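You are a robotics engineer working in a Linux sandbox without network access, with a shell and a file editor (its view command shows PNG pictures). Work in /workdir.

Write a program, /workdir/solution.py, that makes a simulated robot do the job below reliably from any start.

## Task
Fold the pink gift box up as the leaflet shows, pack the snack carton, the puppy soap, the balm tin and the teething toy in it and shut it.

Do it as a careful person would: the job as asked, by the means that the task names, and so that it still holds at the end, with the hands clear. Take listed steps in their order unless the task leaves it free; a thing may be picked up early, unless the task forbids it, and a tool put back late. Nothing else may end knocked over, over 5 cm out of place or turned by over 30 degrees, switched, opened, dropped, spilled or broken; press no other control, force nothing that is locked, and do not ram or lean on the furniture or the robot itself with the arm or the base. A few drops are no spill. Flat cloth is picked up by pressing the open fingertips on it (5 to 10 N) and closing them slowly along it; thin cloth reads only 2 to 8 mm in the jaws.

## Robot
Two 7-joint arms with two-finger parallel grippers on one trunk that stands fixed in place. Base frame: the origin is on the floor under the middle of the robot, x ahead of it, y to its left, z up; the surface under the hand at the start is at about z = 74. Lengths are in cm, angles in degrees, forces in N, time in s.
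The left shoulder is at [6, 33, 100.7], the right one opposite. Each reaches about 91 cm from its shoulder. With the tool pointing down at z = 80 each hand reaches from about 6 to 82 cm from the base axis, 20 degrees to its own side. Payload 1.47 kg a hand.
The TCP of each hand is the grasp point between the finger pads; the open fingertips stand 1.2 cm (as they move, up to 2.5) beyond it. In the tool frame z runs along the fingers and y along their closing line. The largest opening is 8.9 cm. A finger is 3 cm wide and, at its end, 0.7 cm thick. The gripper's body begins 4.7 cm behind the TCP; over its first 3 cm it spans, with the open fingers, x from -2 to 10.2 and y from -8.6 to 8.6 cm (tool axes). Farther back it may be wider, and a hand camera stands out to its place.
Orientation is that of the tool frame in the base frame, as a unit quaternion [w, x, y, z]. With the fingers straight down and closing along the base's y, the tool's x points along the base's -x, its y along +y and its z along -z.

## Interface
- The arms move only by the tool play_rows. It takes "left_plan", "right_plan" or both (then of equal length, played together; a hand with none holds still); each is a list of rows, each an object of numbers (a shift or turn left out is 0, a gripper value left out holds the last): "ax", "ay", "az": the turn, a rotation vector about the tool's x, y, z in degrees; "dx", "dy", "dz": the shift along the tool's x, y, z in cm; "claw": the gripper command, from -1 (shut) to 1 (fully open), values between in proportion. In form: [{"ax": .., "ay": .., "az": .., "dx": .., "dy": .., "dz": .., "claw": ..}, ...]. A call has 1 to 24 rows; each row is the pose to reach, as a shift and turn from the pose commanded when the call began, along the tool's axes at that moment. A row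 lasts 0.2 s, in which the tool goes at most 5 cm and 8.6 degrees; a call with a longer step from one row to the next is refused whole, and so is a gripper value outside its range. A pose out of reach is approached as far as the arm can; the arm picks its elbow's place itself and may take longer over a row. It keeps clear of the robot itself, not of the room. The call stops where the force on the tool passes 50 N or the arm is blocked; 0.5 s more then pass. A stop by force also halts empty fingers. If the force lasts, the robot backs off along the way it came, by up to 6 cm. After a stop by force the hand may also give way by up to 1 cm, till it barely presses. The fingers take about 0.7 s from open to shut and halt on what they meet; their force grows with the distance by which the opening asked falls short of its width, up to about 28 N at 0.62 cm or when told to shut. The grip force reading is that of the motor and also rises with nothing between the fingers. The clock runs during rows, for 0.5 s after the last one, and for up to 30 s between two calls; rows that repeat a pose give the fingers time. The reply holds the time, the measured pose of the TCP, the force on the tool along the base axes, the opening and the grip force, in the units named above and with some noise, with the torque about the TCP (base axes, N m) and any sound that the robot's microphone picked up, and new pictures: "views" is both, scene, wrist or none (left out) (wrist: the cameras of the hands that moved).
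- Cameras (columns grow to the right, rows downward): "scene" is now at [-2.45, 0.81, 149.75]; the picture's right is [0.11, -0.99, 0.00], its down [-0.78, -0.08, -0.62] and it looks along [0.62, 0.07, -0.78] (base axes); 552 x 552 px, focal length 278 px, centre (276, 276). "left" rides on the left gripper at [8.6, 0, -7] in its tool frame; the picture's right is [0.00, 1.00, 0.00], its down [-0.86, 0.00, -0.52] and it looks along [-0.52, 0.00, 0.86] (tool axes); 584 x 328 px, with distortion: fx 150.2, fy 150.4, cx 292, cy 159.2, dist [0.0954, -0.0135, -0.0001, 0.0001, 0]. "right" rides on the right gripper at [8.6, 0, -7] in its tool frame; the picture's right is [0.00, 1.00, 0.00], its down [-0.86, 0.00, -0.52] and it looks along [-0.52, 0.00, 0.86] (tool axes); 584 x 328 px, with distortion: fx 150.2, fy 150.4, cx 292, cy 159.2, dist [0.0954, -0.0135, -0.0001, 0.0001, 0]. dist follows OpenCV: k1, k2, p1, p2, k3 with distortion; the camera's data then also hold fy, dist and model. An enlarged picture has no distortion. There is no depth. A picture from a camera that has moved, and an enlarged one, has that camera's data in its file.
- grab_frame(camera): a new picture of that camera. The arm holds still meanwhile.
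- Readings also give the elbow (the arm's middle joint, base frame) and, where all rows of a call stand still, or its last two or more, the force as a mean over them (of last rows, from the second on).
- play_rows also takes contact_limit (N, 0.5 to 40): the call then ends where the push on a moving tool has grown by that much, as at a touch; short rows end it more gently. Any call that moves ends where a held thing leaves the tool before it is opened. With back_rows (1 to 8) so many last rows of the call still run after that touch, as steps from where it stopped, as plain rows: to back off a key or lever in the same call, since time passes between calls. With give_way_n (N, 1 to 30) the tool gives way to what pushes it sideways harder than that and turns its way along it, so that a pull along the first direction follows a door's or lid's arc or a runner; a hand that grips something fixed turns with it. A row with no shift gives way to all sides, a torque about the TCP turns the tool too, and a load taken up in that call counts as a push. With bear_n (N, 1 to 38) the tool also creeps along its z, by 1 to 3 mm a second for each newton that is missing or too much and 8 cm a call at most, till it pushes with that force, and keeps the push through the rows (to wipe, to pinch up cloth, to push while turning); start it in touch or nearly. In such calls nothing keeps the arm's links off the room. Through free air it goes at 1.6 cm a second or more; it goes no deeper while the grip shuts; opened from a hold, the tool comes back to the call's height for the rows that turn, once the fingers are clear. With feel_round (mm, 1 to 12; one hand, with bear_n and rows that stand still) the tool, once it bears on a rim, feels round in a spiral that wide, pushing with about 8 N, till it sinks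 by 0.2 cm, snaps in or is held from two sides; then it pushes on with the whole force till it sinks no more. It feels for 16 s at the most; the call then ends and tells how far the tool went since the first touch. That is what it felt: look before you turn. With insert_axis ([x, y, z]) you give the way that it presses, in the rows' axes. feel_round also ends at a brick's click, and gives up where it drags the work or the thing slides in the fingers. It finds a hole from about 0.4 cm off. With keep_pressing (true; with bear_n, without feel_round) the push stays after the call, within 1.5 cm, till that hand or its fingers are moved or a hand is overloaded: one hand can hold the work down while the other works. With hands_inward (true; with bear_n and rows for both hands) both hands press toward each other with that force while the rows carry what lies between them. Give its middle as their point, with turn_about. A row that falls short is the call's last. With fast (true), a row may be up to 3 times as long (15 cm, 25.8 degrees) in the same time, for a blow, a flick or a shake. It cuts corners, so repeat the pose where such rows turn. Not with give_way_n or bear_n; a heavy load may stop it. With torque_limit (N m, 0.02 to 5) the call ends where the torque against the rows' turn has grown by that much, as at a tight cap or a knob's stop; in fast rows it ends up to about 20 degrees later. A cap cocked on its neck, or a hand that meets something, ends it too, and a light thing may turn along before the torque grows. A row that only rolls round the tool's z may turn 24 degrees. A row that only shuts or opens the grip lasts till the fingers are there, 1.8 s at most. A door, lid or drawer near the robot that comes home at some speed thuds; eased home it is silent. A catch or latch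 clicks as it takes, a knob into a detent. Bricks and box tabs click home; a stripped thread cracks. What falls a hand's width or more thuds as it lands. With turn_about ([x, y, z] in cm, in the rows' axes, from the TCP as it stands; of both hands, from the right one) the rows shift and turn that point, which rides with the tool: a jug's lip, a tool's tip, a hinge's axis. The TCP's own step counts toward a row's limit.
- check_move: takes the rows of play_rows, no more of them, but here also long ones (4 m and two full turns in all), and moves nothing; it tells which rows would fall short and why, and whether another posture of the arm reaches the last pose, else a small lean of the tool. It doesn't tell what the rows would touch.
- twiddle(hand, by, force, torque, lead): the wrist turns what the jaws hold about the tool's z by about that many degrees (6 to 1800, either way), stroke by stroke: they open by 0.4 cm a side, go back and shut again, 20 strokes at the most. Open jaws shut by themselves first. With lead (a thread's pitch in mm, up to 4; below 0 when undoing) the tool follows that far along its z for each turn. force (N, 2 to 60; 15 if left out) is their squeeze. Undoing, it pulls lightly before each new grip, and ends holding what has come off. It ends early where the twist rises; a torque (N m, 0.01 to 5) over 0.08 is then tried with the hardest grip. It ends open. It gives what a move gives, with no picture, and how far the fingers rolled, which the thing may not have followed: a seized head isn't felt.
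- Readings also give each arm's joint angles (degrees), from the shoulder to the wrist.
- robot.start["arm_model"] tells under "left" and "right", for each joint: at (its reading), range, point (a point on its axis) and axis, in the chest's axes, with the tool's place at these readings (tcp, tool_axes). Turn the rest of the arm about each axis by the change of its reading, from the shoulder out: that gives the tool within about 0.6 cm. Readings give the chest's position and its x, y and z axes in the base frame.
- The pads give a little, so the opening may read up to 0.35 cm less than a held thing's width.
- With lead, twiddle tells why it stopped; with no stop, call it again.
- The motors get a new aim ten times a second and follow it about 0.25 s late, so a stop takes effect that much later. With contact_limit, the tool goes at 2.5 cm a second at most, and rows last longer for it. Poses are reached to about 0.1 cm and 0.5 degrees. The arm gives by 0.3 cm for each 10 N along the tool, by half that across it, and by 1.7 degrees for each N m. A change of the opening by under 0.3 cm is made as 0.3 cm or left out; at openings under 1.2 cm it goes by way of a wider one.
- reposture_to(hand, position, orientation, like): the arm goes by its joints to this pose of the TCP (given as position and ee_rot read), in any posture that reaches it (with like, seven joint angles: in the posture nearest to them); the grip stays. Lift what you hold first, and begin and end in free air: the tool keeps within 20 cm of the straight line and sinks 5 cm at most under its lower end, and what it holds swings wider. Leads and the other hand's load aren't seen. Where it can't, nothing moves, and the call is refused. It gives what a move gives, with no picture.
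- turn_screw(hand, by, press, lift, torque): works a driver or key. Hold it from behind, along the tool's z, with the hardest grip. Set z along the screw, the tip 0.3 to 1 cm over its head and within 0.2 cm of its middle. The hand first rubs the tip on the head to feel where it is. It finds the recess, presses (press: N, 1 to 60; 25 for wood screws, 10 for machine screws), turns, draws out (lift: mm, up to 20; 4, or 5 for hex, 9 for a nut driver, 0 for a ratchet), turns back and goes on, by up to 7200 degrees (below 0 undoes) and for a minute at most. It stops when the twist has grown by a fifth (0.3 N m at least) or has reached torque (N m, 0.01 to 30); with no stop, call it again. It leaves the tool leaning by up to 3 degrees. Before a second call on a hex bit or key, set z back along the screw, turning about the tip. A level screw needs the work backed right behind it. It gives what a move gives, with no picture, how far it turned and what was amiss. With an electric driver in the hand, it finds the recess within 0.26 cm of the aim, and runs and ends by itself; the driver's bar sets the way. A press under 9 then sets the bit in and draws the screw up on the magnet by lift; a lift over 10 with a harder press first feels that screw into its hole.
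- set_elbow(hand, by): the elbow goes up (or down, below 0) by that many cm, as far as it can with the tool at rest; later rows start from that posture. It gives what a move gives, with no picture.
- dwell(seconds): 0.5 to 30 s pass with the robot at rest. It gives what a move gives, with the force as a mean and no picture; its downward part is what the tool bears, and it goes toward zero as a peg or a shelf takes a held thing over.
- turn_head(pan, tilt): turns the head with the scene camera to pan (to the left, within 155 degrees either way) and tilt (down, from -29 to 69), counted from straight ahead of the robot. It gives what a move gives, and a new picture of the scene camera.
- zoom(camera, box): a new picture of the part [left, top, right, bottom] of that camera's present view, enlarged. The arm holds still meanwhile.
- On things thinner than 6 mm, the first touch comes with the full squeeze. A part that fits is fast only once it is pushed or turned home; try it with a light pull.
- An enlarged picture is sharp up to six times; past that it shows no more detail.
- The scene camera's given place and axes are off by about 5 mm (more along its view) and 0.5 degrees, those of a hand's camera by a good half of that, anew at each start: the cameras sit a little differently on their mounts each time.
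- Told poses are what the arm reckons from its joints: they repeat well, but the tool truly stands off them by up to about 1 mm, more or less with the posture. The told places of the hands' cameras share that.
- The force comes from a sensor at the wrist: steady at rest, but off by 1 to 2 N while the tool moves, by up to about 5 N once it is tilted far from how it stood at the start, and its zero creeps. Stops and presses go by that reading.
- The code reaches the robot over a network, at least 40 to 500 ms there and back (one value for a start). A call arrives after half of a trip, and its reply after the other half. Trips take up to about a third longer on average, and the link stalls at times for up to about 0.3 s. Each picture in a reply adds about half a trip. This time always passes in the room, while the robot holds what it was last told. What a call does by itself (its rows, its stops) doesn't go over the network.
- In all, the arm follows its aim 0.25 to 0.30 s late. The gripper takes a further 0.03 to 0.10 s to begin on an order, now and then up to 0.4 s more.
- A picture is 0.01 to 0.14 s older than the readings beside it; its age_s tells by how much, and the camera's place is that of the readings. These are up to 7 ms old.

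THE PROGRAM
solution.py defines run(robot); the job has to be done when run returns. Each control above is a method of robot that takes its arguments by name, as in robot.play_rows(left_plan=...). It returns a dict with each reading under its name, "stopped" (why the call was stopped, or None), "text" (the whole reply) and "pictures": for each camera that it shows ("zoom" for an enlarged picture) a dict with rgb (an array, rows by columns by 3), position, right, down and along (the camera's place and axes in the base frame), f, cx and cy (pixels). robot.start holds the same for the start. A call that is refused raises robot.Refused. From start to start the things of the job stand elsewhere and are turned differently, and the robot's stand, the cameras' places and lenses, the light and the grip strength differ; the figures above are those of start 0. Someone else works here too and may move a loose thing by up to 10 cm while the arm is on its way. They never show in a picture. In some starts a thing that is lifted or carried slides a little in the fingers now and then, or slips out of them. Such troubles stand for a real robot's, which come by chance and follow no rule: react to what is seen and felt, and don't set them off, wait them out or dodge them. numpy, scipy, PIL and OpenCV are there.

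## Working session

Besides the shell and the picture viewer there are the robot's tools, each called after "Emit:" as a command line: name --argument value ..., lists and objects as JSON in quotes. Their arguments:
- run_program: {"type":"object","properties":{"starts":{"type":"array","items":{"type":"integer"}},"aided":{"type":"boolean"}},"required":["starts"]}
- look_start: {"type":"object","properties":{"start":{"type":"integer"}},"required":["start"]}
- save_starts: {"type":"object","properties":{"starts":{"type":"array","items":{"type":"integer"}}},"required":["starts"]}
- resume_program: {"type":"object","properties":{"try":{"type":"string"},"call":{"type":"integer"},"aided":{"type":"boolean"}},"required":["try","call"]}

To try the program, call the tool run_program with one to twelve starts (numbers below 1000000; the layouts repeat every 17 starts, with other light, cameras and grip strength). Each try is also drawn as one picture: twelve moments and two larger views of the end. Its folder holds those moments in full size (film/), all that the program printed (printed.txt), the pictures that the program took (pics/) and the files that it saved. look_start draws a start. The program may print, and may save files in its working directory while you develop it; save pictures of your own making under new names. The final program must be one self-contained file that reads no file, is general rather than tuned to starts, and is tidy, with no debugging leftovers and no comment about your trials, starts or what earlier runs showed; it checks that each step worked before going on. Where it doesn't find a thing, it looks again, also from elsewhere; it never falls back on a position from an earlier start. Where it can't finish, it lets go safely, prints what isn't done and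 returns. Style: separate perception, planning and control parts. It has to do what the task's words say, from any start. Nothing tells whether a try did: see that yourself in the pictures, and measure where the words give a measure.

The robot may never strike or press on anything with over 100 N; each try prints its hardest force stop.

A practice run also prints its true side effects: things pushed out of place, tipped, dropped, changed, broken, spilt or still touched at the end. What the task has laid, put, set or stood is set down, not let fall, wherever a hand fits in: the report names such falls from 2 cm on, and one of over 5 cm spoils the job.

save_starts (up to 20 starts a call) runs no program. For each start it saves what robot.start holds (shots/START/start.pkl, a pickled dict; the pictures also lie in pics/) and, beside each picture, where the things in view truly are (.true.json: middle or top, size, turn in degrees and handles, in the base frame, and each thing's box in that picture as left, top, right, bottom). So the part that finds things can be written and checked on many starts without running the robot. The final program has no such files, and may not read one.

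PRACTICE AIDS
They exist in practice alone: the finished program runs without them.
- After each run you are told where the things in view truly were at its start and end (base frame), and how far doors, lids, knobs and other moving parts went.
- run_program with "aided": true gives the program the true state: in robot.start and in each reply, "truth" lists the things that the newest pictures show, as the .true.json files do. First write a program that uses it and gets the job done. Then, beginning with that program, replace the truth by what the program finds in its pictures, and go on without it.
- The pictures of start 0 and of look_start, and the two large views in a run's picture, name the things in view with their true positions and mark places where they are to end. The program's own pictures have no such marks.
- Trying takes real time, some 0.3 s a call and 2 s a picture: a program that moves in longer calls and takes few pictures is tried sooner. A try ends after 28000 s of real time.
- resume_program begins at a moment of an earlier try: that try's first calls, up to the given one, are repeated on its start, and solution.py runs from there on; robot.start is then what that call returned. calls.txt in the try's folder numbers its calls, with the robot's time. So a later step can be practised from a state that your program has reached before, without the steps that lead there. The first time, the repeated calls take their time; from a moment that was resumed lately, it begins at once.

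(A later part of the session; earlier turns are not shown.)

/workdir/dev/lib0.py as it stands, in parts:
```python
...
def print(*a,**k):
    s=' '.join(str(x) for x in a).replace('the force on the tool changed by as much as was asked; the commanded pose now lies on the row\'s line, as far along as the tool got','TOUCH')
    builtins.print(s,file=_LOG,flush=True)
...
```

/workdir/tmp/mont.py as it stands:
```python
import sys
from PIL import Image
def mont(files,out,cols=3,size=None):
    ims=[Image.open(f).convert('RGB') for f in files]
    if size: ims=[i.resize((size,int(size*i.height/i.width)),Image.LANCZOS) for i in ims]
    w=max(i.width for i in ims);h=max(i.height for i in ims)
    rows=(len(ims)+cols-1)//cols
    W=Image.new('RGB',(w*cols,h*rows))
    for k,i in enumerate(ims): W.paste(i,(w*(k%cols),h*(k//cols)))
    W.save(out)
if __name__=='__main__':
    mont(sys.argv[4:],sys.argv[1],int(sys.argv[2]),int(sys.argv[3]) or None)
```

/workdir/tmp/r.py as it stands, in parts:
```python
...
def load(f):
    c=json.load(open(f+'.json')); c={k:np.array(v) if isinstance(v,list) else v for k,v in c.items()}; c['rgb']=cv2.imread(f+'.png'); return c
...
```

```bash
cd /workdir; cat dev/e05.py dev/e08.py dev/e12.py; cat tmp/show.sh tmp/c.py
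```

```text
def side(j,sg,pics=True):
    h=HAND[sg]; v=-5; b=j.b
    look=lambda t: pics and j.look(t,(sg*10,0,5),11)
    P=lambda *a,**k: side_pose(sg,*a,**k)
    W=P(v,0,0,12); j.jump(h,shift(W,sg*1.2,0,9)); j.go(h,shift(W,sg*1.2,0,4.2)); j.go(h,shift(W,sg*1.2,0,0),contact_limit=4,step=.5)
    j.go(h,shift(W,-sg*.8,0,0),contact_limit=1.5,step=.1); off=j.now(h)[0][0]-W[0][0]; j.rep('edge %.2f'%off,h)
    j.B.o=j.B(off*.5,0,0); assert abs(off)<.7
    j.go(h,[P(v,*a) for a in((3,3,12),(7,9,12),(10,17,10),(12,27,3),(13,40,0),(13,55,0))],step=.4,turn=4); j.rep('buckled',h)
    j.go(h,[P(v,*a) for a in((13,68,3),(13,78,18),(13,90,22,3.2),(12,110,30,3.2),(10,130,30,3.2),(8,140,30,3.2))],step=.5,turn=4); j.rep('over',h); j.dwell(3)
    j.go(h,P(v,10,128,55,2.6),step=.5,turn=4); j.rep('turned',h); look('turned')
    for a in((v,22,55,1.2),(-3.5,40,55,1.2),(-2.5,55,48,1.2,4.5,5),(-2.5,72,33,1.2,4.5,10),(-2.5,87,18,1.2,4.5,15)):
        j.go(h,raise_pose(sg,*a),step=.4,turn=4); j.rep('r %d'%a[1],h)
        if a[1]==55: look('55')
    v=-2.5
    j.go(h,[P(v,*a) for a in((88,120,15,3.8,15,None),(89,140,8,4.0,15,None),(90,148,2,4.4,15,3.2,99),(90,159,-2,4.8,15,2.6,98))],step=.3,turn=3); j.rep('159','both')
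    o=HAND[-sg]
    if sg<0: b.go(o,[(None,None)]*4,bear_n=6,insert_axis=j.axis(o,(0,0,-1)),keep_pressing=True,give_way_n=1)
    b.go(h,[(None,None,0)]*2); t=-2
    for dt in (0,4,3,-5,0):
        p,R,_=j.now(h); w=b.last[h+'_width']; O=p+R@V(0,0,tipz(w))+V(sg*w/2,0,0)
        if w<1.3: dt=-t
        Q=rot(Y,sg*dt); t+=dt
        j.go(h,[(O+Q@(p-O),Q@R,None)]*4,turn=1.5,bear_n=4,insert_axis=j.axis(h,(sg,0,0))); j.rep('roll %d w%s'%(t,b.last[h+'_width']),'both')
    b.go(h,[(None,None,3)]*2); j.rep('open',h); j.upd(); j.back_off(h,6)
    W=hold_pose(sg,8.5,-1.5,0,0,6.6); W=tip_at((sg*8.5,-1.5,7),tilt(0,-15,90)); j.go(h,[shift(W,0,0,1),W]); b.go(h,[(None,None)]*5,bear_n=25,insert_axis=j.axis(h,(0,0,-1))); j.rep('seat',h); j.back_off(h,2); j.rep('seated',h); j.upd()
def pinch(j,sg):
    h=HAND[sg]; R=tilt(0,-15,90); W=tip_at((sg*8.5,-2,3.2),R,3)
    j.go(h,[shift(W,0,-1,5),W]); j.b.go(h,[(None,None,0)]*2); j.rep('pinch %s'%j.b.last[h+'_width'],h); j.upd()
def nudge(j,h,dx,dy=0):
    p=j.b.cmd[h][0]; j.b.go(h,(p+V(dx,dy,0),None),step=.3,bear_n=10,insert_axis=j.axis(h,(0,0,-1)))
    j.b.go(h,[(None,None)]*4,bear_n=30,insert_axis=j.axis(h,(0,0,-1)),keep_pressing=True,give_way_n=1); j.rep('nudge',h); j.upd()
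def flap(j,top=95):
    h='right'; b=j.b
    j.post(h,shift(flap_pose(0,3),14,0,3)); j.go(h,flap_pose(0,3),step=2); j.go(h,[flap_pose(0,0)]*2); j.rep('flap grip %s %s'%(b.last[h+'_width'],j.q(h)),h)
    j.go(h,[flap_pose(a) for a in np.linspace(0,top,20)]); j.rep('flap %s'%j.q(h),h); j.look('flap',(0,3,12),18)
    j.go(h,[flap_pose(a) for a in np.linspace(top,55,7)]); j.go(h,[flap_pose(55,3)]*2); j.go(h,shift(flap_pose(55,3),13,0,2)); j.rep('rel',h)
def wing(j,sg):
    h=HAND[sg]; b=j.b; P=lambda a:wing_pose(sg,a); W=shift(P(0),0,3.2,0)
    j.post(h,shift(W,sg*5,0,7)); j.go(h,W); j.rep('wing %s'%j.q(h),h)
    for r in(np.arange(0,61,6),np.arange(66,91,8),np.arange(98,123,8),np.arange(130,155,8)): j.go(h,[P(a) for a in r],step=.5); j.rep('%d w%s'%(r[-1],b.last[h+'_width']),h)
    j.go(h,[P(178)]*2); j.rep('pinch %s'%b.last[h+'_width'],h); j.look('wing',(0,3,12),18); j.dwell(6)
    j.go(h,[P(a) for a in (150,130,110,95,80)]); j.go(h,shift(P(80),sg*8,0,5)); j.rep('rel %s'%j.q(h),h)
def fpinch(j,sg):
    h=HAND[sg]; W=front_pinch(sg); j.post(h,shift(W,sg*10,-1,9)); j.go(h,[shift(W,0,0,5),W]); j.b.go(h,[(None,None,0)]*2)
    j.b.go(h,[(None,None)]*4,bear_n=15,insert_axis=j.axis(h,(0,0,-1)),keep_pressing=True,give_way_n=1); j.rep('fp %s'%j.q(h),h); j.upd()
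def letgo(j,sg):
    h=HAND[sg]; j.b.go(h,[(None,None,2.4)]*2); j.back_off(h,6); j.go(h,shift(j.now(h),sg*12,0,2)); j.rep('letgo'); j.upd()
def lid(j):
    L,R='left','right'; b=j.b; P=lid_pose
    W=stop_pose(); j.post(R,shift(W,14,2,10)); j.go(R,shift(W,0,1.5,0)); j.go(R,W,step=.5); j.rep('stop %s'%j.q(R),R); b.go(L,[(None,None,2.4)]*2); j.upd()
    j.up(L,27); j.go(L,shift(P(0,50,0,0),0,0,3)); j.go(L,[P(0,50,0,0),P(3,70,0,0),P(5,85,0,0)],step=.6); j.rep('85 %s'%j.q(L),L)
    j.go(L,[P(5,85,0,5),P(15,86,0,5),P(30,88,0)],step=.6); j.rep('30','both'); j.look('30',(0,3,12),18)
    j.go(L,[P(42,90,8),P(52,92,14),P(56,110,17)],step=.5); j.rep('58','both')
    j.go(L,[P(63,110,18),P(70,110,18)],step=.3,contact_limit=6); j.rep('70 %s'%j.q(L),'both')
    W=P(70,110,18); k=np.sign(W[1][1,1]); loc=V(0,k*W[2]/2,tipz(W[2]))
    p=W[0]+W[1]@loc; r0=(p-LIDH)@ld(70); print(r0)
    for la,r in((74,r0),(83,r0),(90,r0)):
        j.go(L,place(LIDH+V(3,0,0)+r*ld(la)+.13*ln(la),W[1],(0,k*3,tipz(6)),6),step=.3,contact_limit=12); j.rep(la,'both')
    j.dwell(5); j.back_off(L,8); j.rep('rel','both'); j.go(L,shift(j.now(L),-20,0,0)); j.go(R,shift(j.now(R),10,2,5)); j.dwell(20); j.look('shut',(0,0,4),12)
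def run(robot):
    j=Job(robot)
    j.drag(41.6,20,-90)
    if np.linalg.norm(j.B.o[:2]-V(41.6,20))>.7: j.drag(41.6,20,-90)
    j.back()
    j.hold(-1,4,1.5); j.front(); j.look('walls')
    j.park(1,12); j.ear(1,1); j.ear(1,-1); j.park(1); j.back_off('left',9); j.park(-1)
    j.hold(1,4,0); j.ear(-1,1); j.ear(-1,-1); j.look('ears')
def run(robot):
    j=Job(robot); j.rep(); b=j.b; L,R='left','right'; P=lid_pose; j.B=BoxF((49.5,18.3),-90)
    j.go(L,[P(40,92,8),P(48,100,14)],step=.5)
    for ph in(110,118,126,132):
        W=P(50,ph,17,gap=.3); j.go(L,W,step=.3); j.rep('%d w%.2f/%s'%(ph,W[2],b.last['left_width']),'both')
    j.dwell(15)
    j.go(L,[P(la,128,18,gap=.3) for la in(56,62,69)],step=.3,contact_limit=8); j.rep('69','both')
    W=P(69,128,18); k=np.sign(W[1][1,1])
    for la,r in((73,7.5),(83,7.5),(91,7.5)):
        j.go(L,place(LIDH+V(3,0,0)+r*ld(la)+.13*ln(la),W[1],(0,k*3,tipz(6)),6),step=.3,contact_limit=12); j.rep(la,'both')
    j.dwell(2); j.back_off(L,8); j.rep('rel','both'); j.go(L,shift(j.now(L),-20,0,0)); j.go(R,shift(j.now(R),10,2,5)); j.dwell(20); j.look('shut',(0,0,4),12); print(b.T['lid']['now'])
#!/bin/bash
# show.sh [cols] [size] [glob]: log + montage of last run
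cd /workdir; R=$(ls -dt runs/*/ | head -1); echo $R; rm -f tmp/a.png; [ -z "$NOLOG" ] && cut -c1-${CUT:-150} $R/log.txt | grep -v -e "look [a-zA-Z0-9]* [0-9. -]*$" -e "left the tool"
python3 tmp/mont.py tmp/a.png ${1:-4} ${2:-350} $(eval ls $R/${3:-s*.png})
exec(open('/workdir/dev/lib0.py').read().split('import builtins')[0]); exec(open('/workdir/dev/model.py').read()); exec(open('/workdir/dev/plan.py').read())
K={h:Kin(MODEL[h],V(0,0,100.7)) for h in MODEL}
def ck(tag,W,A,skip=(),other=None,h=None):
    q=None
    if h:
        q=[]
        for c in((43,22),(53.5,22)):
            B=BoxF(c,-90); x=K[h].best(B(*W[0]),B.R@W[1],h); q.append(None if x is None else x.round().astype(int))
    print(tag,*['%.1f %s/%s'%c for c in clear(*W,A,skip,3)],'' if other is None else 'H%.1f'%hand_gap(W,other),*(q or []),sep=' | ')
```

View /workdir/start0/pics/000_scene.png

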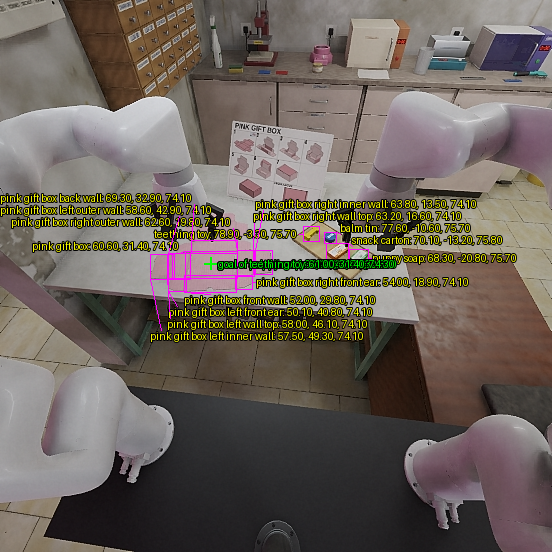

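```bash
cd /workdir; ls runs; ls shots/5 shots/5/pics; cat tmp/mont.py; python3 tmp/mont.py tmp/a.png 5 380 $(for i in $(seq 0 16); do ls shots/$i/pics/*scene.png; done); ls runs/032_start5 | head -30; cat runs/032_start5/calls.txt | tail -3
```

```text
002_start0
003_start5
004_start5
005_start5
006_start5
007_start5
008_start5
009_start5
010_start5
011_start5
012_start5
013_start5
014_start5
015_start5
016_start5
017_start5
018_start5
019_start5
020_start5
021_start5
022_start5
023_start5
024_start5
025_start12
025_start22
025_start39
025_start8
026_start5
027_start5
028_start5
029_start5
030_start5
031_start5
032_start5
033_start5
034_start5
035_start5
036_start5
037_start5
shots/5:
pics
start.pkl

shots/5/pics:
000_left.json
000_left.png
000_left.true.json
000_right.json
000_right.png
000_right.true.json
000_scene.json
000_scene.png
000_scene.true.json
import sys
from PIL import Image
def mont(files,out,cols=3,size=None):
    ims=[Image.open(f).convert('RGB') for f in files]
    if size: ims=[i.resize((size,int(size*i.height/i.width)),Image.LANCZOS) for i in ims]
    w=max(i.width for i in ims);h=max(i.height for i in ims)
    rows=(len(ims)+cols-1)//cols
    W=Image.new('RGB',(w*cols,h*rows))
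    for k,i in enumerate(ims): W.paste(i,(w*(k%cols),h*(k//cols)))
    W.save(out)
if __name__=='__main__':
    mont(sys.argv[4:],sys.argv[1],int(sys.argv[2]),int(sys.argv[3]) or None)
calls.txt
film
film.png
log.txt
pics
printed.txt
s018.png
s022.png
s040.png
s042.png
solution.py
205 437.4 s zoom
206 440.4 s play_rows
207 440.4 s zoom
```

View /workdir/tmp/a.png

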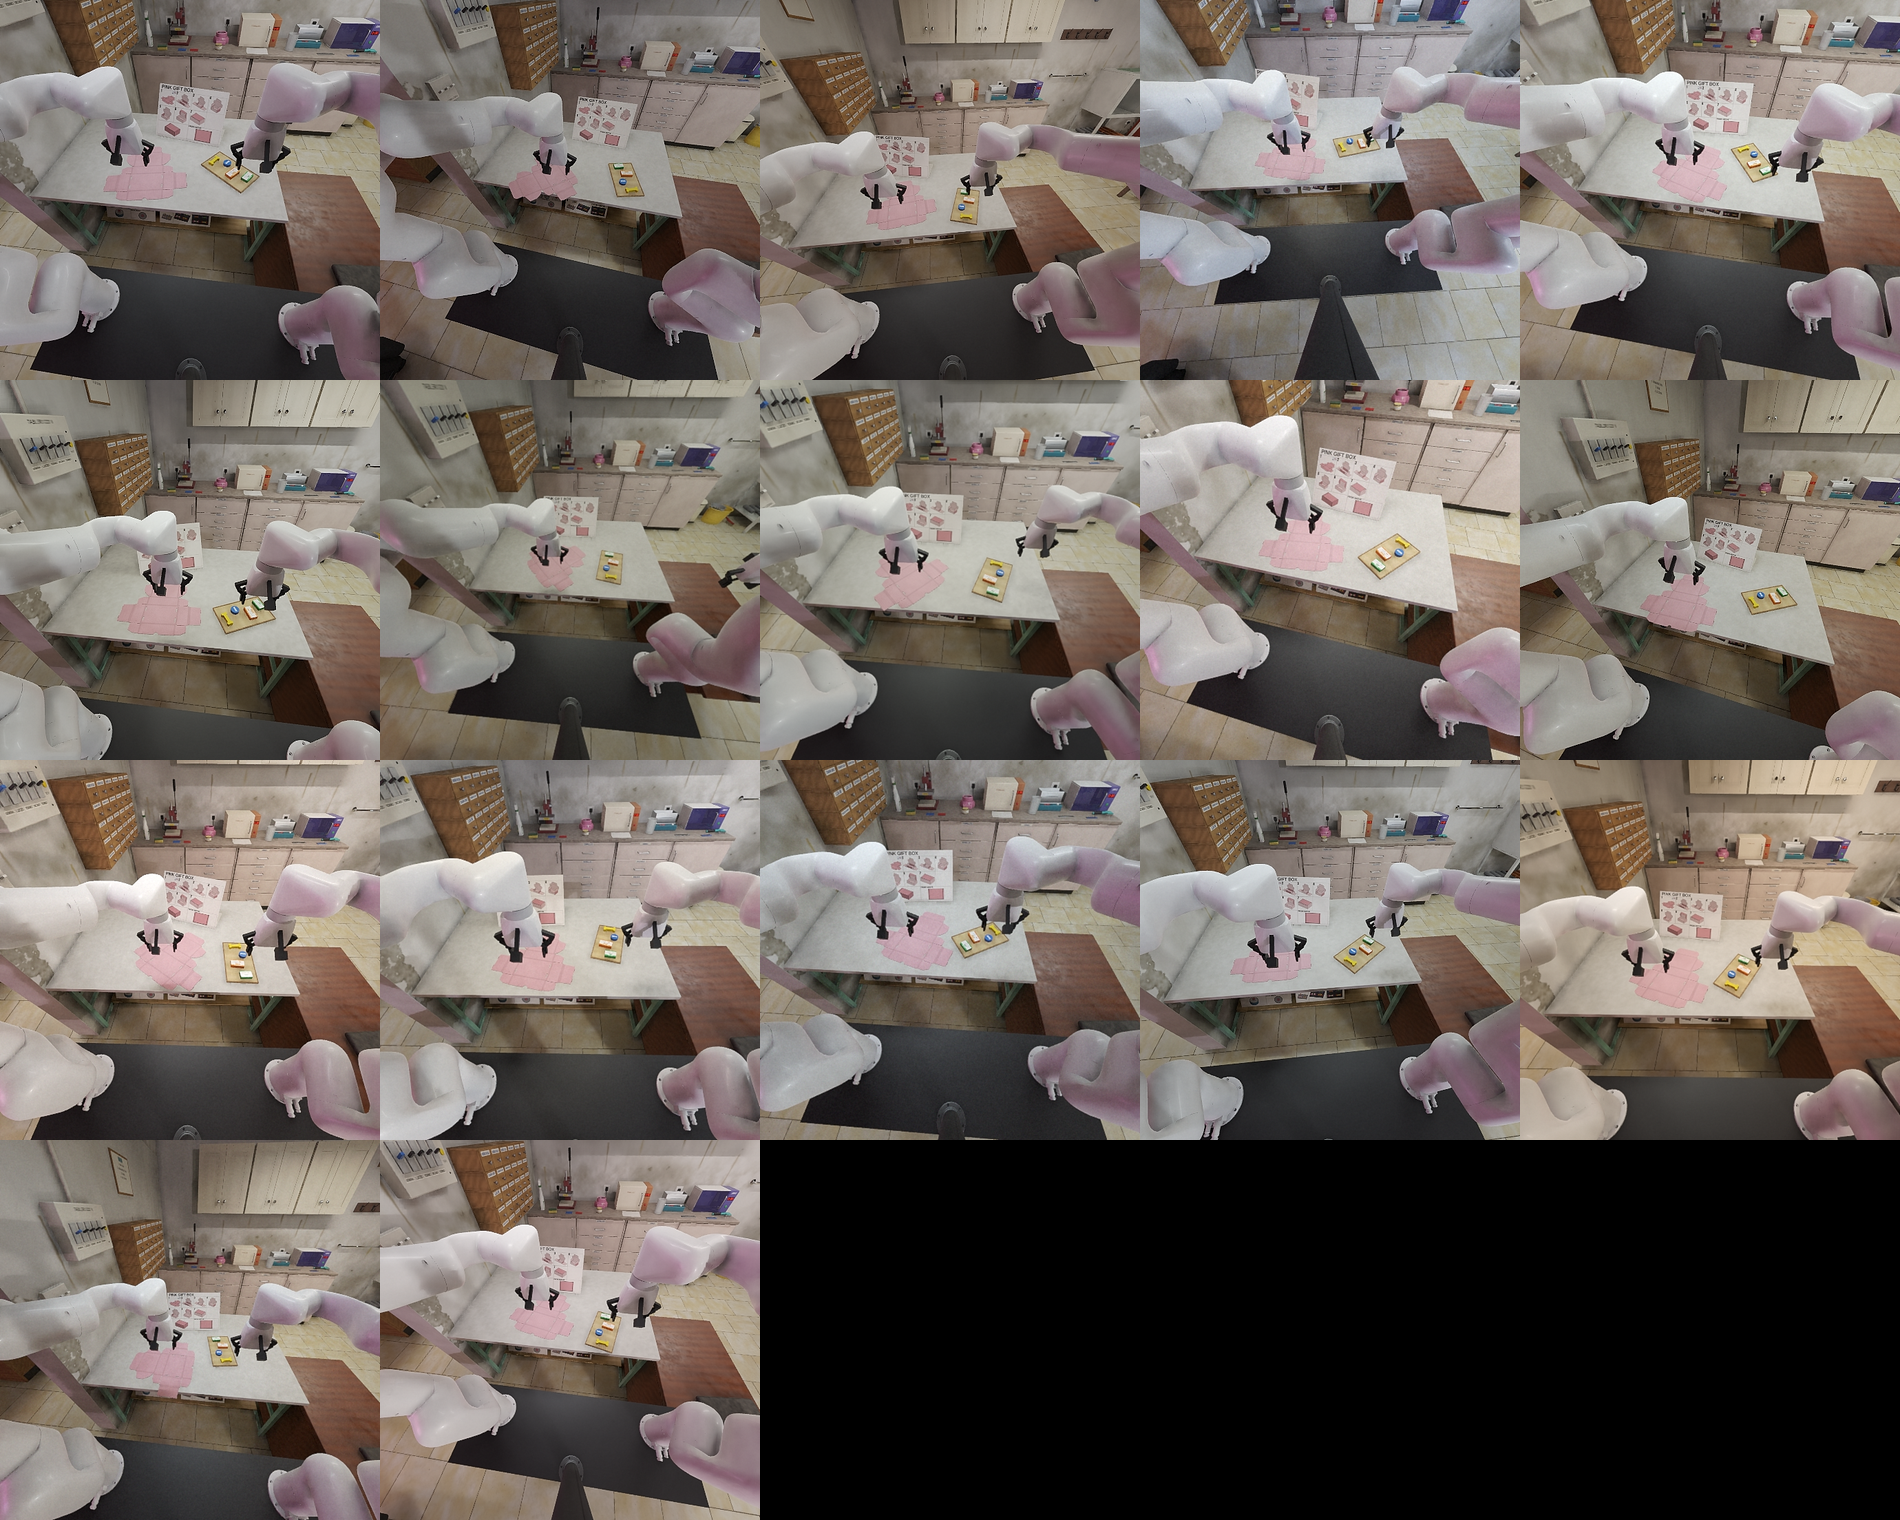

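```bash
cd /workdir; ls runs/032_start5/pics | head; cat runs/032_start5/pics/*.json | head -c 700; echo; python3 - <<'E'
import json,glob
for i in range(17):
    T=json.load(open(f'shots/{i}/pics/000_scene.true.json'))
    T=T if isinstance(T,list) else T.get('things',T)
    c=json.load(open(f'shots/{i}/pics/000_scene.json'))
    if i==5:
        for t in T:
            if 'pink gift box ' not in t['name']: print(t)
    print(i,[ (t['name'][:4],t.get('centre'),t.get('yaw')) for t in T if t['name'] in('pink gift box',)], [round(x) for x in c['position']],round(c['f']))
E
```

```text
205_zoom.json
205_zoom.png
223_scene.json
223_scene.png
224_zoom.json
224_zoom.png
228_zoom.json
228_zoom.png
247_zoom.json
247_zoom.png
{"position": [-1.44, 0.87, 151.5], "right": [0.0997, -0.995, 0.0], "down": [-0.6313, -0.0632, -0.773], "along": [0.7691, 0.0771, -0.6344], "f": 2819.4, "cx": 1050.9, "cy": -679.4, "age_s": 0.096}{"position": [-1.43, 0.88, 151.5], "right": [0.0996, -0.995, 0.0], "down": [-0.6313, -0.0632, -0.7729], "along": [0.7691, 0.077, -0.6345], "f": 265.6, "cx": 276.0, "cy": 276.0, "age_s": 0.091}{"position": [-1.43, 0.87, 151.5], "right": [0.0996, -0.995, 0.0], "down": [-0.6313, -0.0632, -0.7729], "along": [0.7691, 0.077, -0.6345], "f": 2008.4, "cx": 431.0, "cy": -415.9, "age_s": 0.114}{"position": [-1.43, 0.88, 151.5], "right": [0.0996, -0.995, 0.0], "down": [-0.6313, -0.0632, -0.7729], "along": [0.769
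0 [('pink', [60.6, 31.4, 74.1], -80.0)] [-2, 1, 150] 278
1 [('pink', [65.4, 27.5, 74.1], 42.0)] [-3, 2, 150] 230
2 [('pink', [58.4, 24.5, 74.1], -82.0)] [-2, -1, 151] 216
3 [('pink', [55.9, 21.1, 74.1], -101.0)] [-4, 0, 148] 218
4 [('pink', [55.9, 20.7, 74.1], -109.0)] [-3, 1, 149] 255
{'name': 'pink gift box', 'centre': [55.5, 22.3, 74.1], 'size': [17.6, 11.8, 0.3], 'yaw': -88.0, 'tilt': 0, 'foot_top_z': [74.0, 74.3], 'box': [204, 326, 259, 356]}
{'name': 'snack carton', 'centre': [59.9, -24.0, 75.8], 'size': [7.0, 4.2, 2.0], 'yaw': -159.0, 'tilt': 0, 'foot_top_z': [74.8, 76.8], 'box': [353, 328, 375, 349]}
{'name': 'puppy soap', 'centre': [65.9, -29.1, 75.7], 'size': [6.0, 4.0, 1.9], 'yaw': -152.0, 'tilt': 0, 'foot_top_z': [74.8, 76.7], 'box': [365, 318, 384, 335]}
{'name': 'balm tin', 'centre': [60.9, -16.2, 75.7], 'size': [4.4, 4.4, 1.8], 'yaw': -156.0, 'tilt': 0, 'foot_top_z': [74.8, 76.6], 'box': [335, 328, 348, 341]}
{'name': 'teething toy', 'centre': [54.9, -11.8, 75.7], 'size': [7.0, 2.9, 1.8], 'yaw': -151.0, 'tilt': 0, 'foot_top_z': [74.8, 76.6], 'box': [321, 337, 339, 358]}
{'name': 'gift goods board', 'centre': [60.1, -20.7, 74.6], 'size': [16.0, 28.0, 1.2], 'yaw': -156.0, 'tilt': 0, 'foot_top_z': [74.0, 75.2], 'box': [309, 314, 401, 370]}
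5 [('pink', [55.5, 22.3, 74.1], -88.0)] [-1, 1, 152] 266
6 [('pink', [61.0, 19.5, 74.1], -139.0)] [-2, 1, 150] 206
7 [('pink', [57.5, 24.4, 74.1], -43.0)] [-2, 1, 150] 258
8 [('pink', [55.8, 30.2, 74.1], -82.0)] [-3, 2, 149] 280
9 [('pink', [49.4, 33.3, 74.1], -90.0)] [-2, 2, 151] 242
10 [('pink', [56.9, 14.1, 74.1], -127.0)] [-2, 0, 150] 252
11 [('pink', [55.6, 21.8, 74.1], -101.0)] [-2, 0, 150] 267
12 [('pink', [57.1, 24.2, 74.1], -109.0)] [-3, 1, 150] 260
13 [('pink', [63.2, 24.5, 74.1], -90.0)] [-2, -1, 150] 259
14 [('pink', [57.8, 22.8, 74.1], -108.0)] [-2, 0, 151] 262
15 [('pink', [57.6, 15.4, 74.1], -3.0)] [-1, 1, 152] 217
16 [('pink', [58.9, 27.9, 74.1], -104.0)] [-3, 1, 150] 220
```

```bash
cd /workdir; python3 tmp/mont.py tmp/a.png 4 450 $(ls runs/025_start22/s*.png | sed -n '1p;4p;5p;8p') runs/032_start5/s0{18,42}.png $(ls runs/037_start5/s*.png|tail -1) $(ls runs/034_start5/s*.png|head -1)
```

```text
ls: cannot access 'runs/025_start22/s*.png': No such file or directory
```

View /workdir/tmp/a.png

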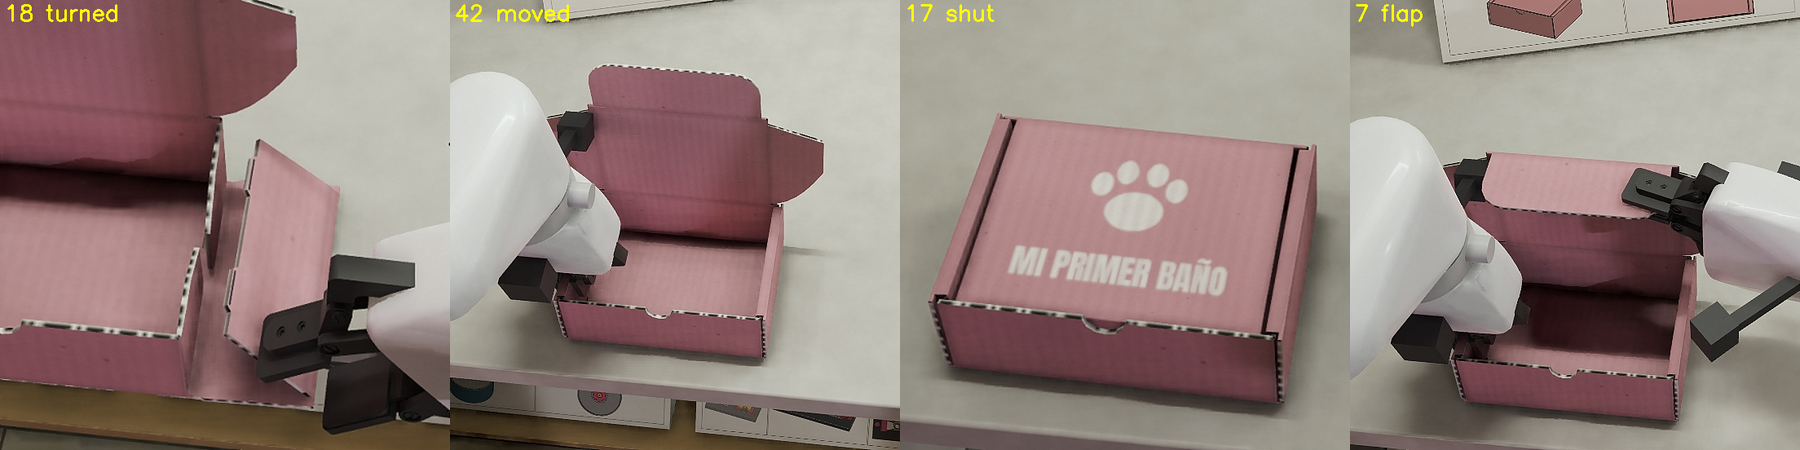

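```bash
cd /workdir; python3 - <<'E'
import json,pickle,numpy as np,glob
for i in range(17):
    s=pickle.load(open(f'shots/{i}/start.pkl','rb'))
    T={}
    for f in glob.glob(f'shots/{i}/pics/*.true.json'):
        t=json.load(open(f)); t=t if isinstance(t,list) else t['things']
        T.update({x['name']:x for x in t})
    b=T['gift goods board']
    print(i,np.round(s['left_position']).astype(int),np.round(s['right_position']).astype(int),np.round(s['right_joint angles']).astype(int),'board',b['centre'][:2],b['yaw'],[(round(T[n]['centre'][0]),round(T[n]['centre'][1]),int((T[n]['yaw']-b['yaw']+90)%180-90)) for n in('snack carton','puppy soap','balm tin','teething toy') if n in T])
    if i in(6,8,9): print('   ',s['left_ee_rot'],s['right_ee_rot'])
print([n for n in T if 'pink' not in n]); print({k:v for k,v in s['pictures']['left'].items() if k!='rgb'})
E
python3 tmp/mont.py tmp/a.png 3 584 shots/{1,6,15}/pics/000_left.png shots/{0,5,12}/pics/000_right.png
```

```text
Traceback (most recent call last):
  File "<stdin>", line 8, in <module>
KeyError: 'gift goods board'
```

View /workdir/tmp/a.png

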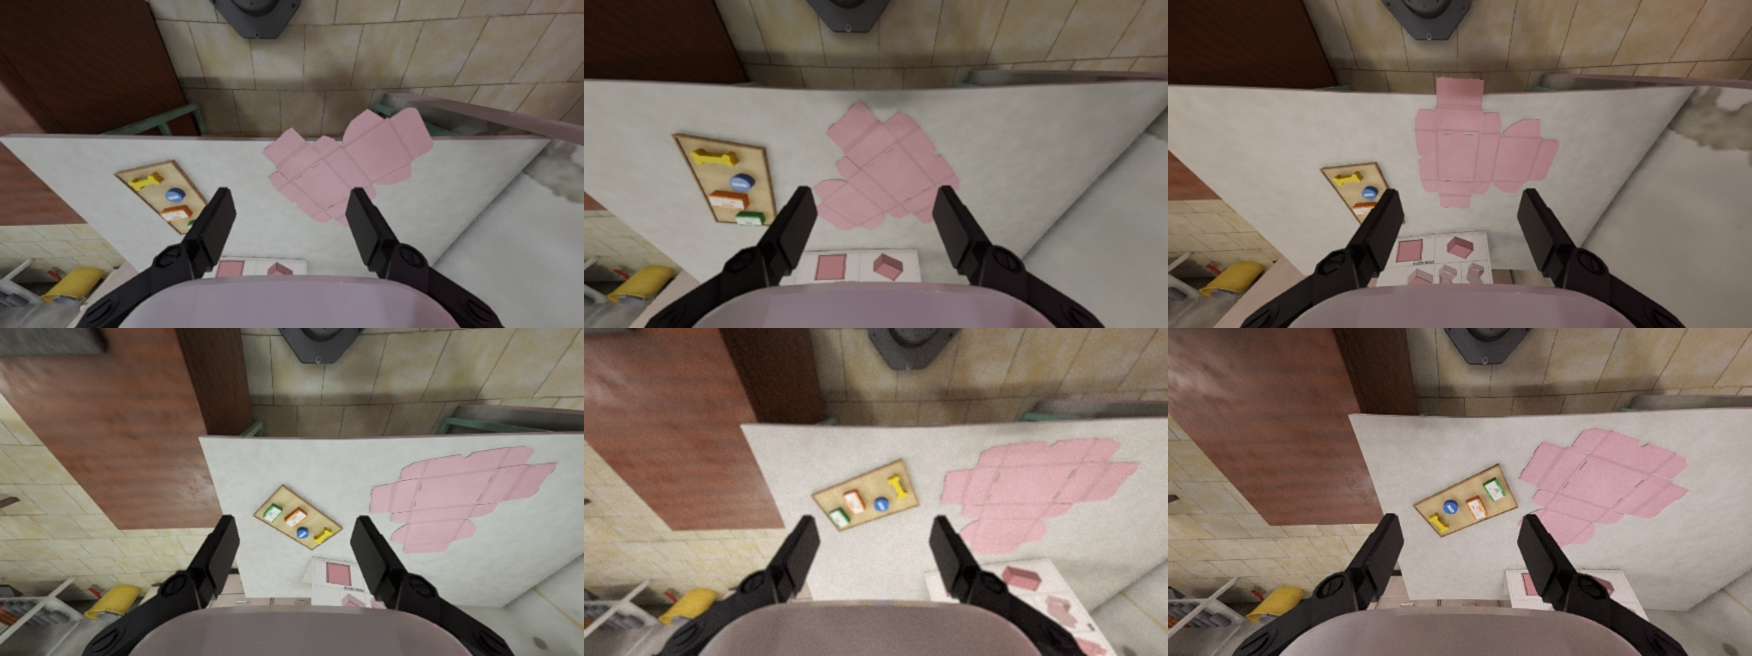

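```bash
cd /workdir; python3 - <<'E'
import json,pickle,numpy as np,glob
for i in range(17):
    s=pickle.load(open(f'shots/{i}/start.pkl','rb'))
    T={}
    for f in glob.glob(f'shots/{i}/pics/*.true.json'):
        t=json.load(open(f)); t=t if isinstance(t,list) else t['things']
        T.update({x['name']:x for x in t})
    b=T.get('gift goods board',dict(centre=[0,0],yaw=0))
    print(i,np.round(s['left_position']).astype(int),np.round(s['right_position']).astype(int),'B',b['centre'][:2],b['yaw'],*['%d,%d,%d'%(round(T[n]['centre'][0]),round(T[n]['centre'][1]),int((T[n]['yaw']-b['yaw']+90)%180-90)) for n in('snack carton','puppy soap','balm tin','teething toy') if n in T])
    if i in(6,8,9): print('   ',s['left_ee_rot'],s['right_ee_rot'],s['right_joint angles'])
print([n for n in T if 'pink' not in n]); print({k:v for k,v in s['pictures']['left'].items() if k!='rgb'})
E
cat runs/025_start22/log.txt | cut -c1-110 | head -40; cat start0/pics/*.json | head -c 1500
```

```text
0 [ 45  26 104] [ 44 -14 106] B [0, 0] 0 70,-13,-43 68,-21,-36 78,-11,-40 79,-3,-35
1 [ 43  18 102] [ 45 -67 102] B [0, 0] 0 74,-18,-79 80,-13,-72 67,-16,-76 62,-21,-71
2 [ 41  21 103] [ 43 -17 104] B [59.1, -16.4] -107.0 62,-19,-3 69,-17,4 56,-13,0 49,-15,5
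3 [44 14 98] [ 46 -25  98] B [68.7, -21.3] -168.0 68,-25,-3 73,-31,4 70,-17,0 65,-12,5
4 [ 43  18 102] [ 41 -21 103] B [0, 0] 0 71,-15,-63 66,-21,-56 79,-15,-60 82,-8,-55
5 [ 44  13 105] [ 43 -18 104] B [60.1, -20.7] -156.0 60,-24,-3 66,-29,4 61,-16,0 55,-12,5
6 [44 13 99] [ 33 -62 103] B [0, 0] 0 67,-25,75 75,-23,82 61,-20,78 54,-22,83
    [0.0, 0.0, 1.0, 0.0] [0.0, 0.0, 1.0, 0.0] [-55.6, -15.3, 7.5, 122.0, 2.1, 73.2, 131.1]
7 [ 42  19 102] [ 58 -31  98] B [63.0, -19.3] 70.0 61,-17,-3 53,-18,4 66,-23,0 73,-22,5
8 [ 40  23 106] [ 47 -65 100] B [0, 0] 0 62,-10,46 54,-8,53 65,-18,49 72,-19,54
    [0.0, 0.0, 1.0, 0.0] [0.0, 0.001, 1.0, 0.0] [-35.2, 7.7, -3.1, 101.6, 0.4, 70.7, 141.6]
9 [ 40  23 108] [ 47 -64 100] B [0, 0] 0 70,-18,26 76,-23,33 70,-11,29 64,-7,34
    [0.0, 0.0, 1.0, 0.0] [0.0, 0.0, 1.0, 0.0] [-34.7, 7.7, -3.0, 101.5, 0.4, 70.8, 142.1]
10 [ 45  12 100] [ 39 -25 105] B [0, 0] 0 56,-25,85 49,-28,-88 63,-29,88 70,-25,-87
11 [ 36  15 108] [ 48 -24 101] B [74.2, -19.4] 75.0 72,-17,-3 64,-19,4 77,-23,0 84,-21,5
12 [ 41  22 104] [ 44 -13 104] B [64.5, -11.8] 29.0 64,-8,-3 58,-4,4 64,-16,0 70,-20,5
13 [ 38  11 107] [ 54 -29 100] B [66.9, -25.3] -142.0 68,-28,-3 75,-32,4 66,-21,0 60,-18,5
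14 [ 41  21 104] [ 48 -23 101] B [65.0, -15.5] -124.0 67,-18,-3 74,-19,4 63,-11,0 56,-11,5
15 [ 43  16 106] [ 42 -20 106] B [0, 0] 0 77,-16,-86 83,-12,-79 70,-13,-83 64,-17,-78
16 [ 42  19 105] [ 36 -15 108] B [56.0, -12.7] -105.0 58,-15,-3 66,-13,4 53,-9,0 46,-11,5
['snack carton', 'puppy soap', 'balm tin', 'teething toy', 'gift goods board']
{'position': array([ 33.39,  19.38, 112.17]), 'right': array([-4.3e-03,  1.0e+00, -9.0e-04]), 'down': array([0.856 , 0.0041, 0.5171]), 'along': array([ 0.5171,  0.0014, -0.856 ]), 'f': 150.2, 'cx': 292.0, 'cy': 159.2, 'fy': 150.4, 'dist': array([ 0.0954, -0.0135, -0.0001,  0.0001,  0.    ]), 'model': 'radial', 'age_s': 0.022}
  [7] stopped in row 2 (left hand): the held thing left the tool; the commanded pose is now the measured one
[8] drag [-1.2  1.8  6.6] 45.0 19.7 -90 
[13] hold [ 0.4 -3.8 28. ] 44.9 19.7 -90 
[19] 30 [-0.6 -1.9 -2.9] 45.0 19.7 -90  front=25
[20] top [-0.4 -1.4  3.2] 45.0 19.6 -89  front=132
[22] rel 1 [0.  0.1 0.2] 45.0 19.6 -89  front=72
[23] top [-0.8 -1.5  3.1] 45.0 19.6 -89  front=134
[25] rel 1 [0.  0.  0.7] 45.0 19.6 -89  front=77
[26] top [-0.9 -2.1  2.9] 45.0 19.6 -89  front=134
[28] rel 30 [-0.3  0.5  0. ] 45.1 19.6 -89  front=80
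[29] top [ 5.8 -9.  14. ] 45.1 19.6 -89  front=144 fearR=-18 fearL=-18
[31] rel 1 [-0.5 -0.1  0.4] 45.1 19.6 -89  front=85 fearR=-11 fearL=-11
[32] top [ 5.2 -7.2 12.3] 45.1 19.6 -89  front=146 fearR=-24 fearL=-24
[34] rel 20 [-0.1  0.   0.4] 45.1 19.7 -89  front=88 fearR=-15 fearL=-15
[35] out [-0.3  0.5  0.7] 45.1 19.7 -89  front=61
[36] low rest [-0.3 -0.1  0.1] 45.1 19.7 -89  front=71
{"position": [36.14, 26.5, 110.92], "right": [-0.0003, 1.0, -0.001], "down": [0.8546, 0.0008, 0.5194], "along": [0.5194, -0.0007, -0.8546], "f": 150.2, "cx": 292.0, "cy": 159.2, "fy": 150.4, "dist": [0.0954, -0.0135, -0.0001, 0.0001, 0], "model": "radial", "age_s": 0.122}{"position": [35.49, -14.26, 113.39], "right": [-0.0009, 1.0, -0.0018], "down": [0.8542, 0.0017, 0.52], "along": [0.52, -0.001, -0.8542], "f": 150.2, "cx": 292.0, "cy": 159.2, "fy": 150.4, "dist": [0.0954, -0.0135, -0.0001, 0.0001, 0], "model": "radial", "age_s": 0.121}{"position": [-2.45, 0.81, 149.75], "right": [0.1051, -0.9945, 0.0], "down": [-0.7768, -0.0821, -0.6244], "along": [0.6209, 0.0656, -0.7811], "f": 278.1, "cx": 276.0, "cy": 276.0, "age_s": 0.098}
```

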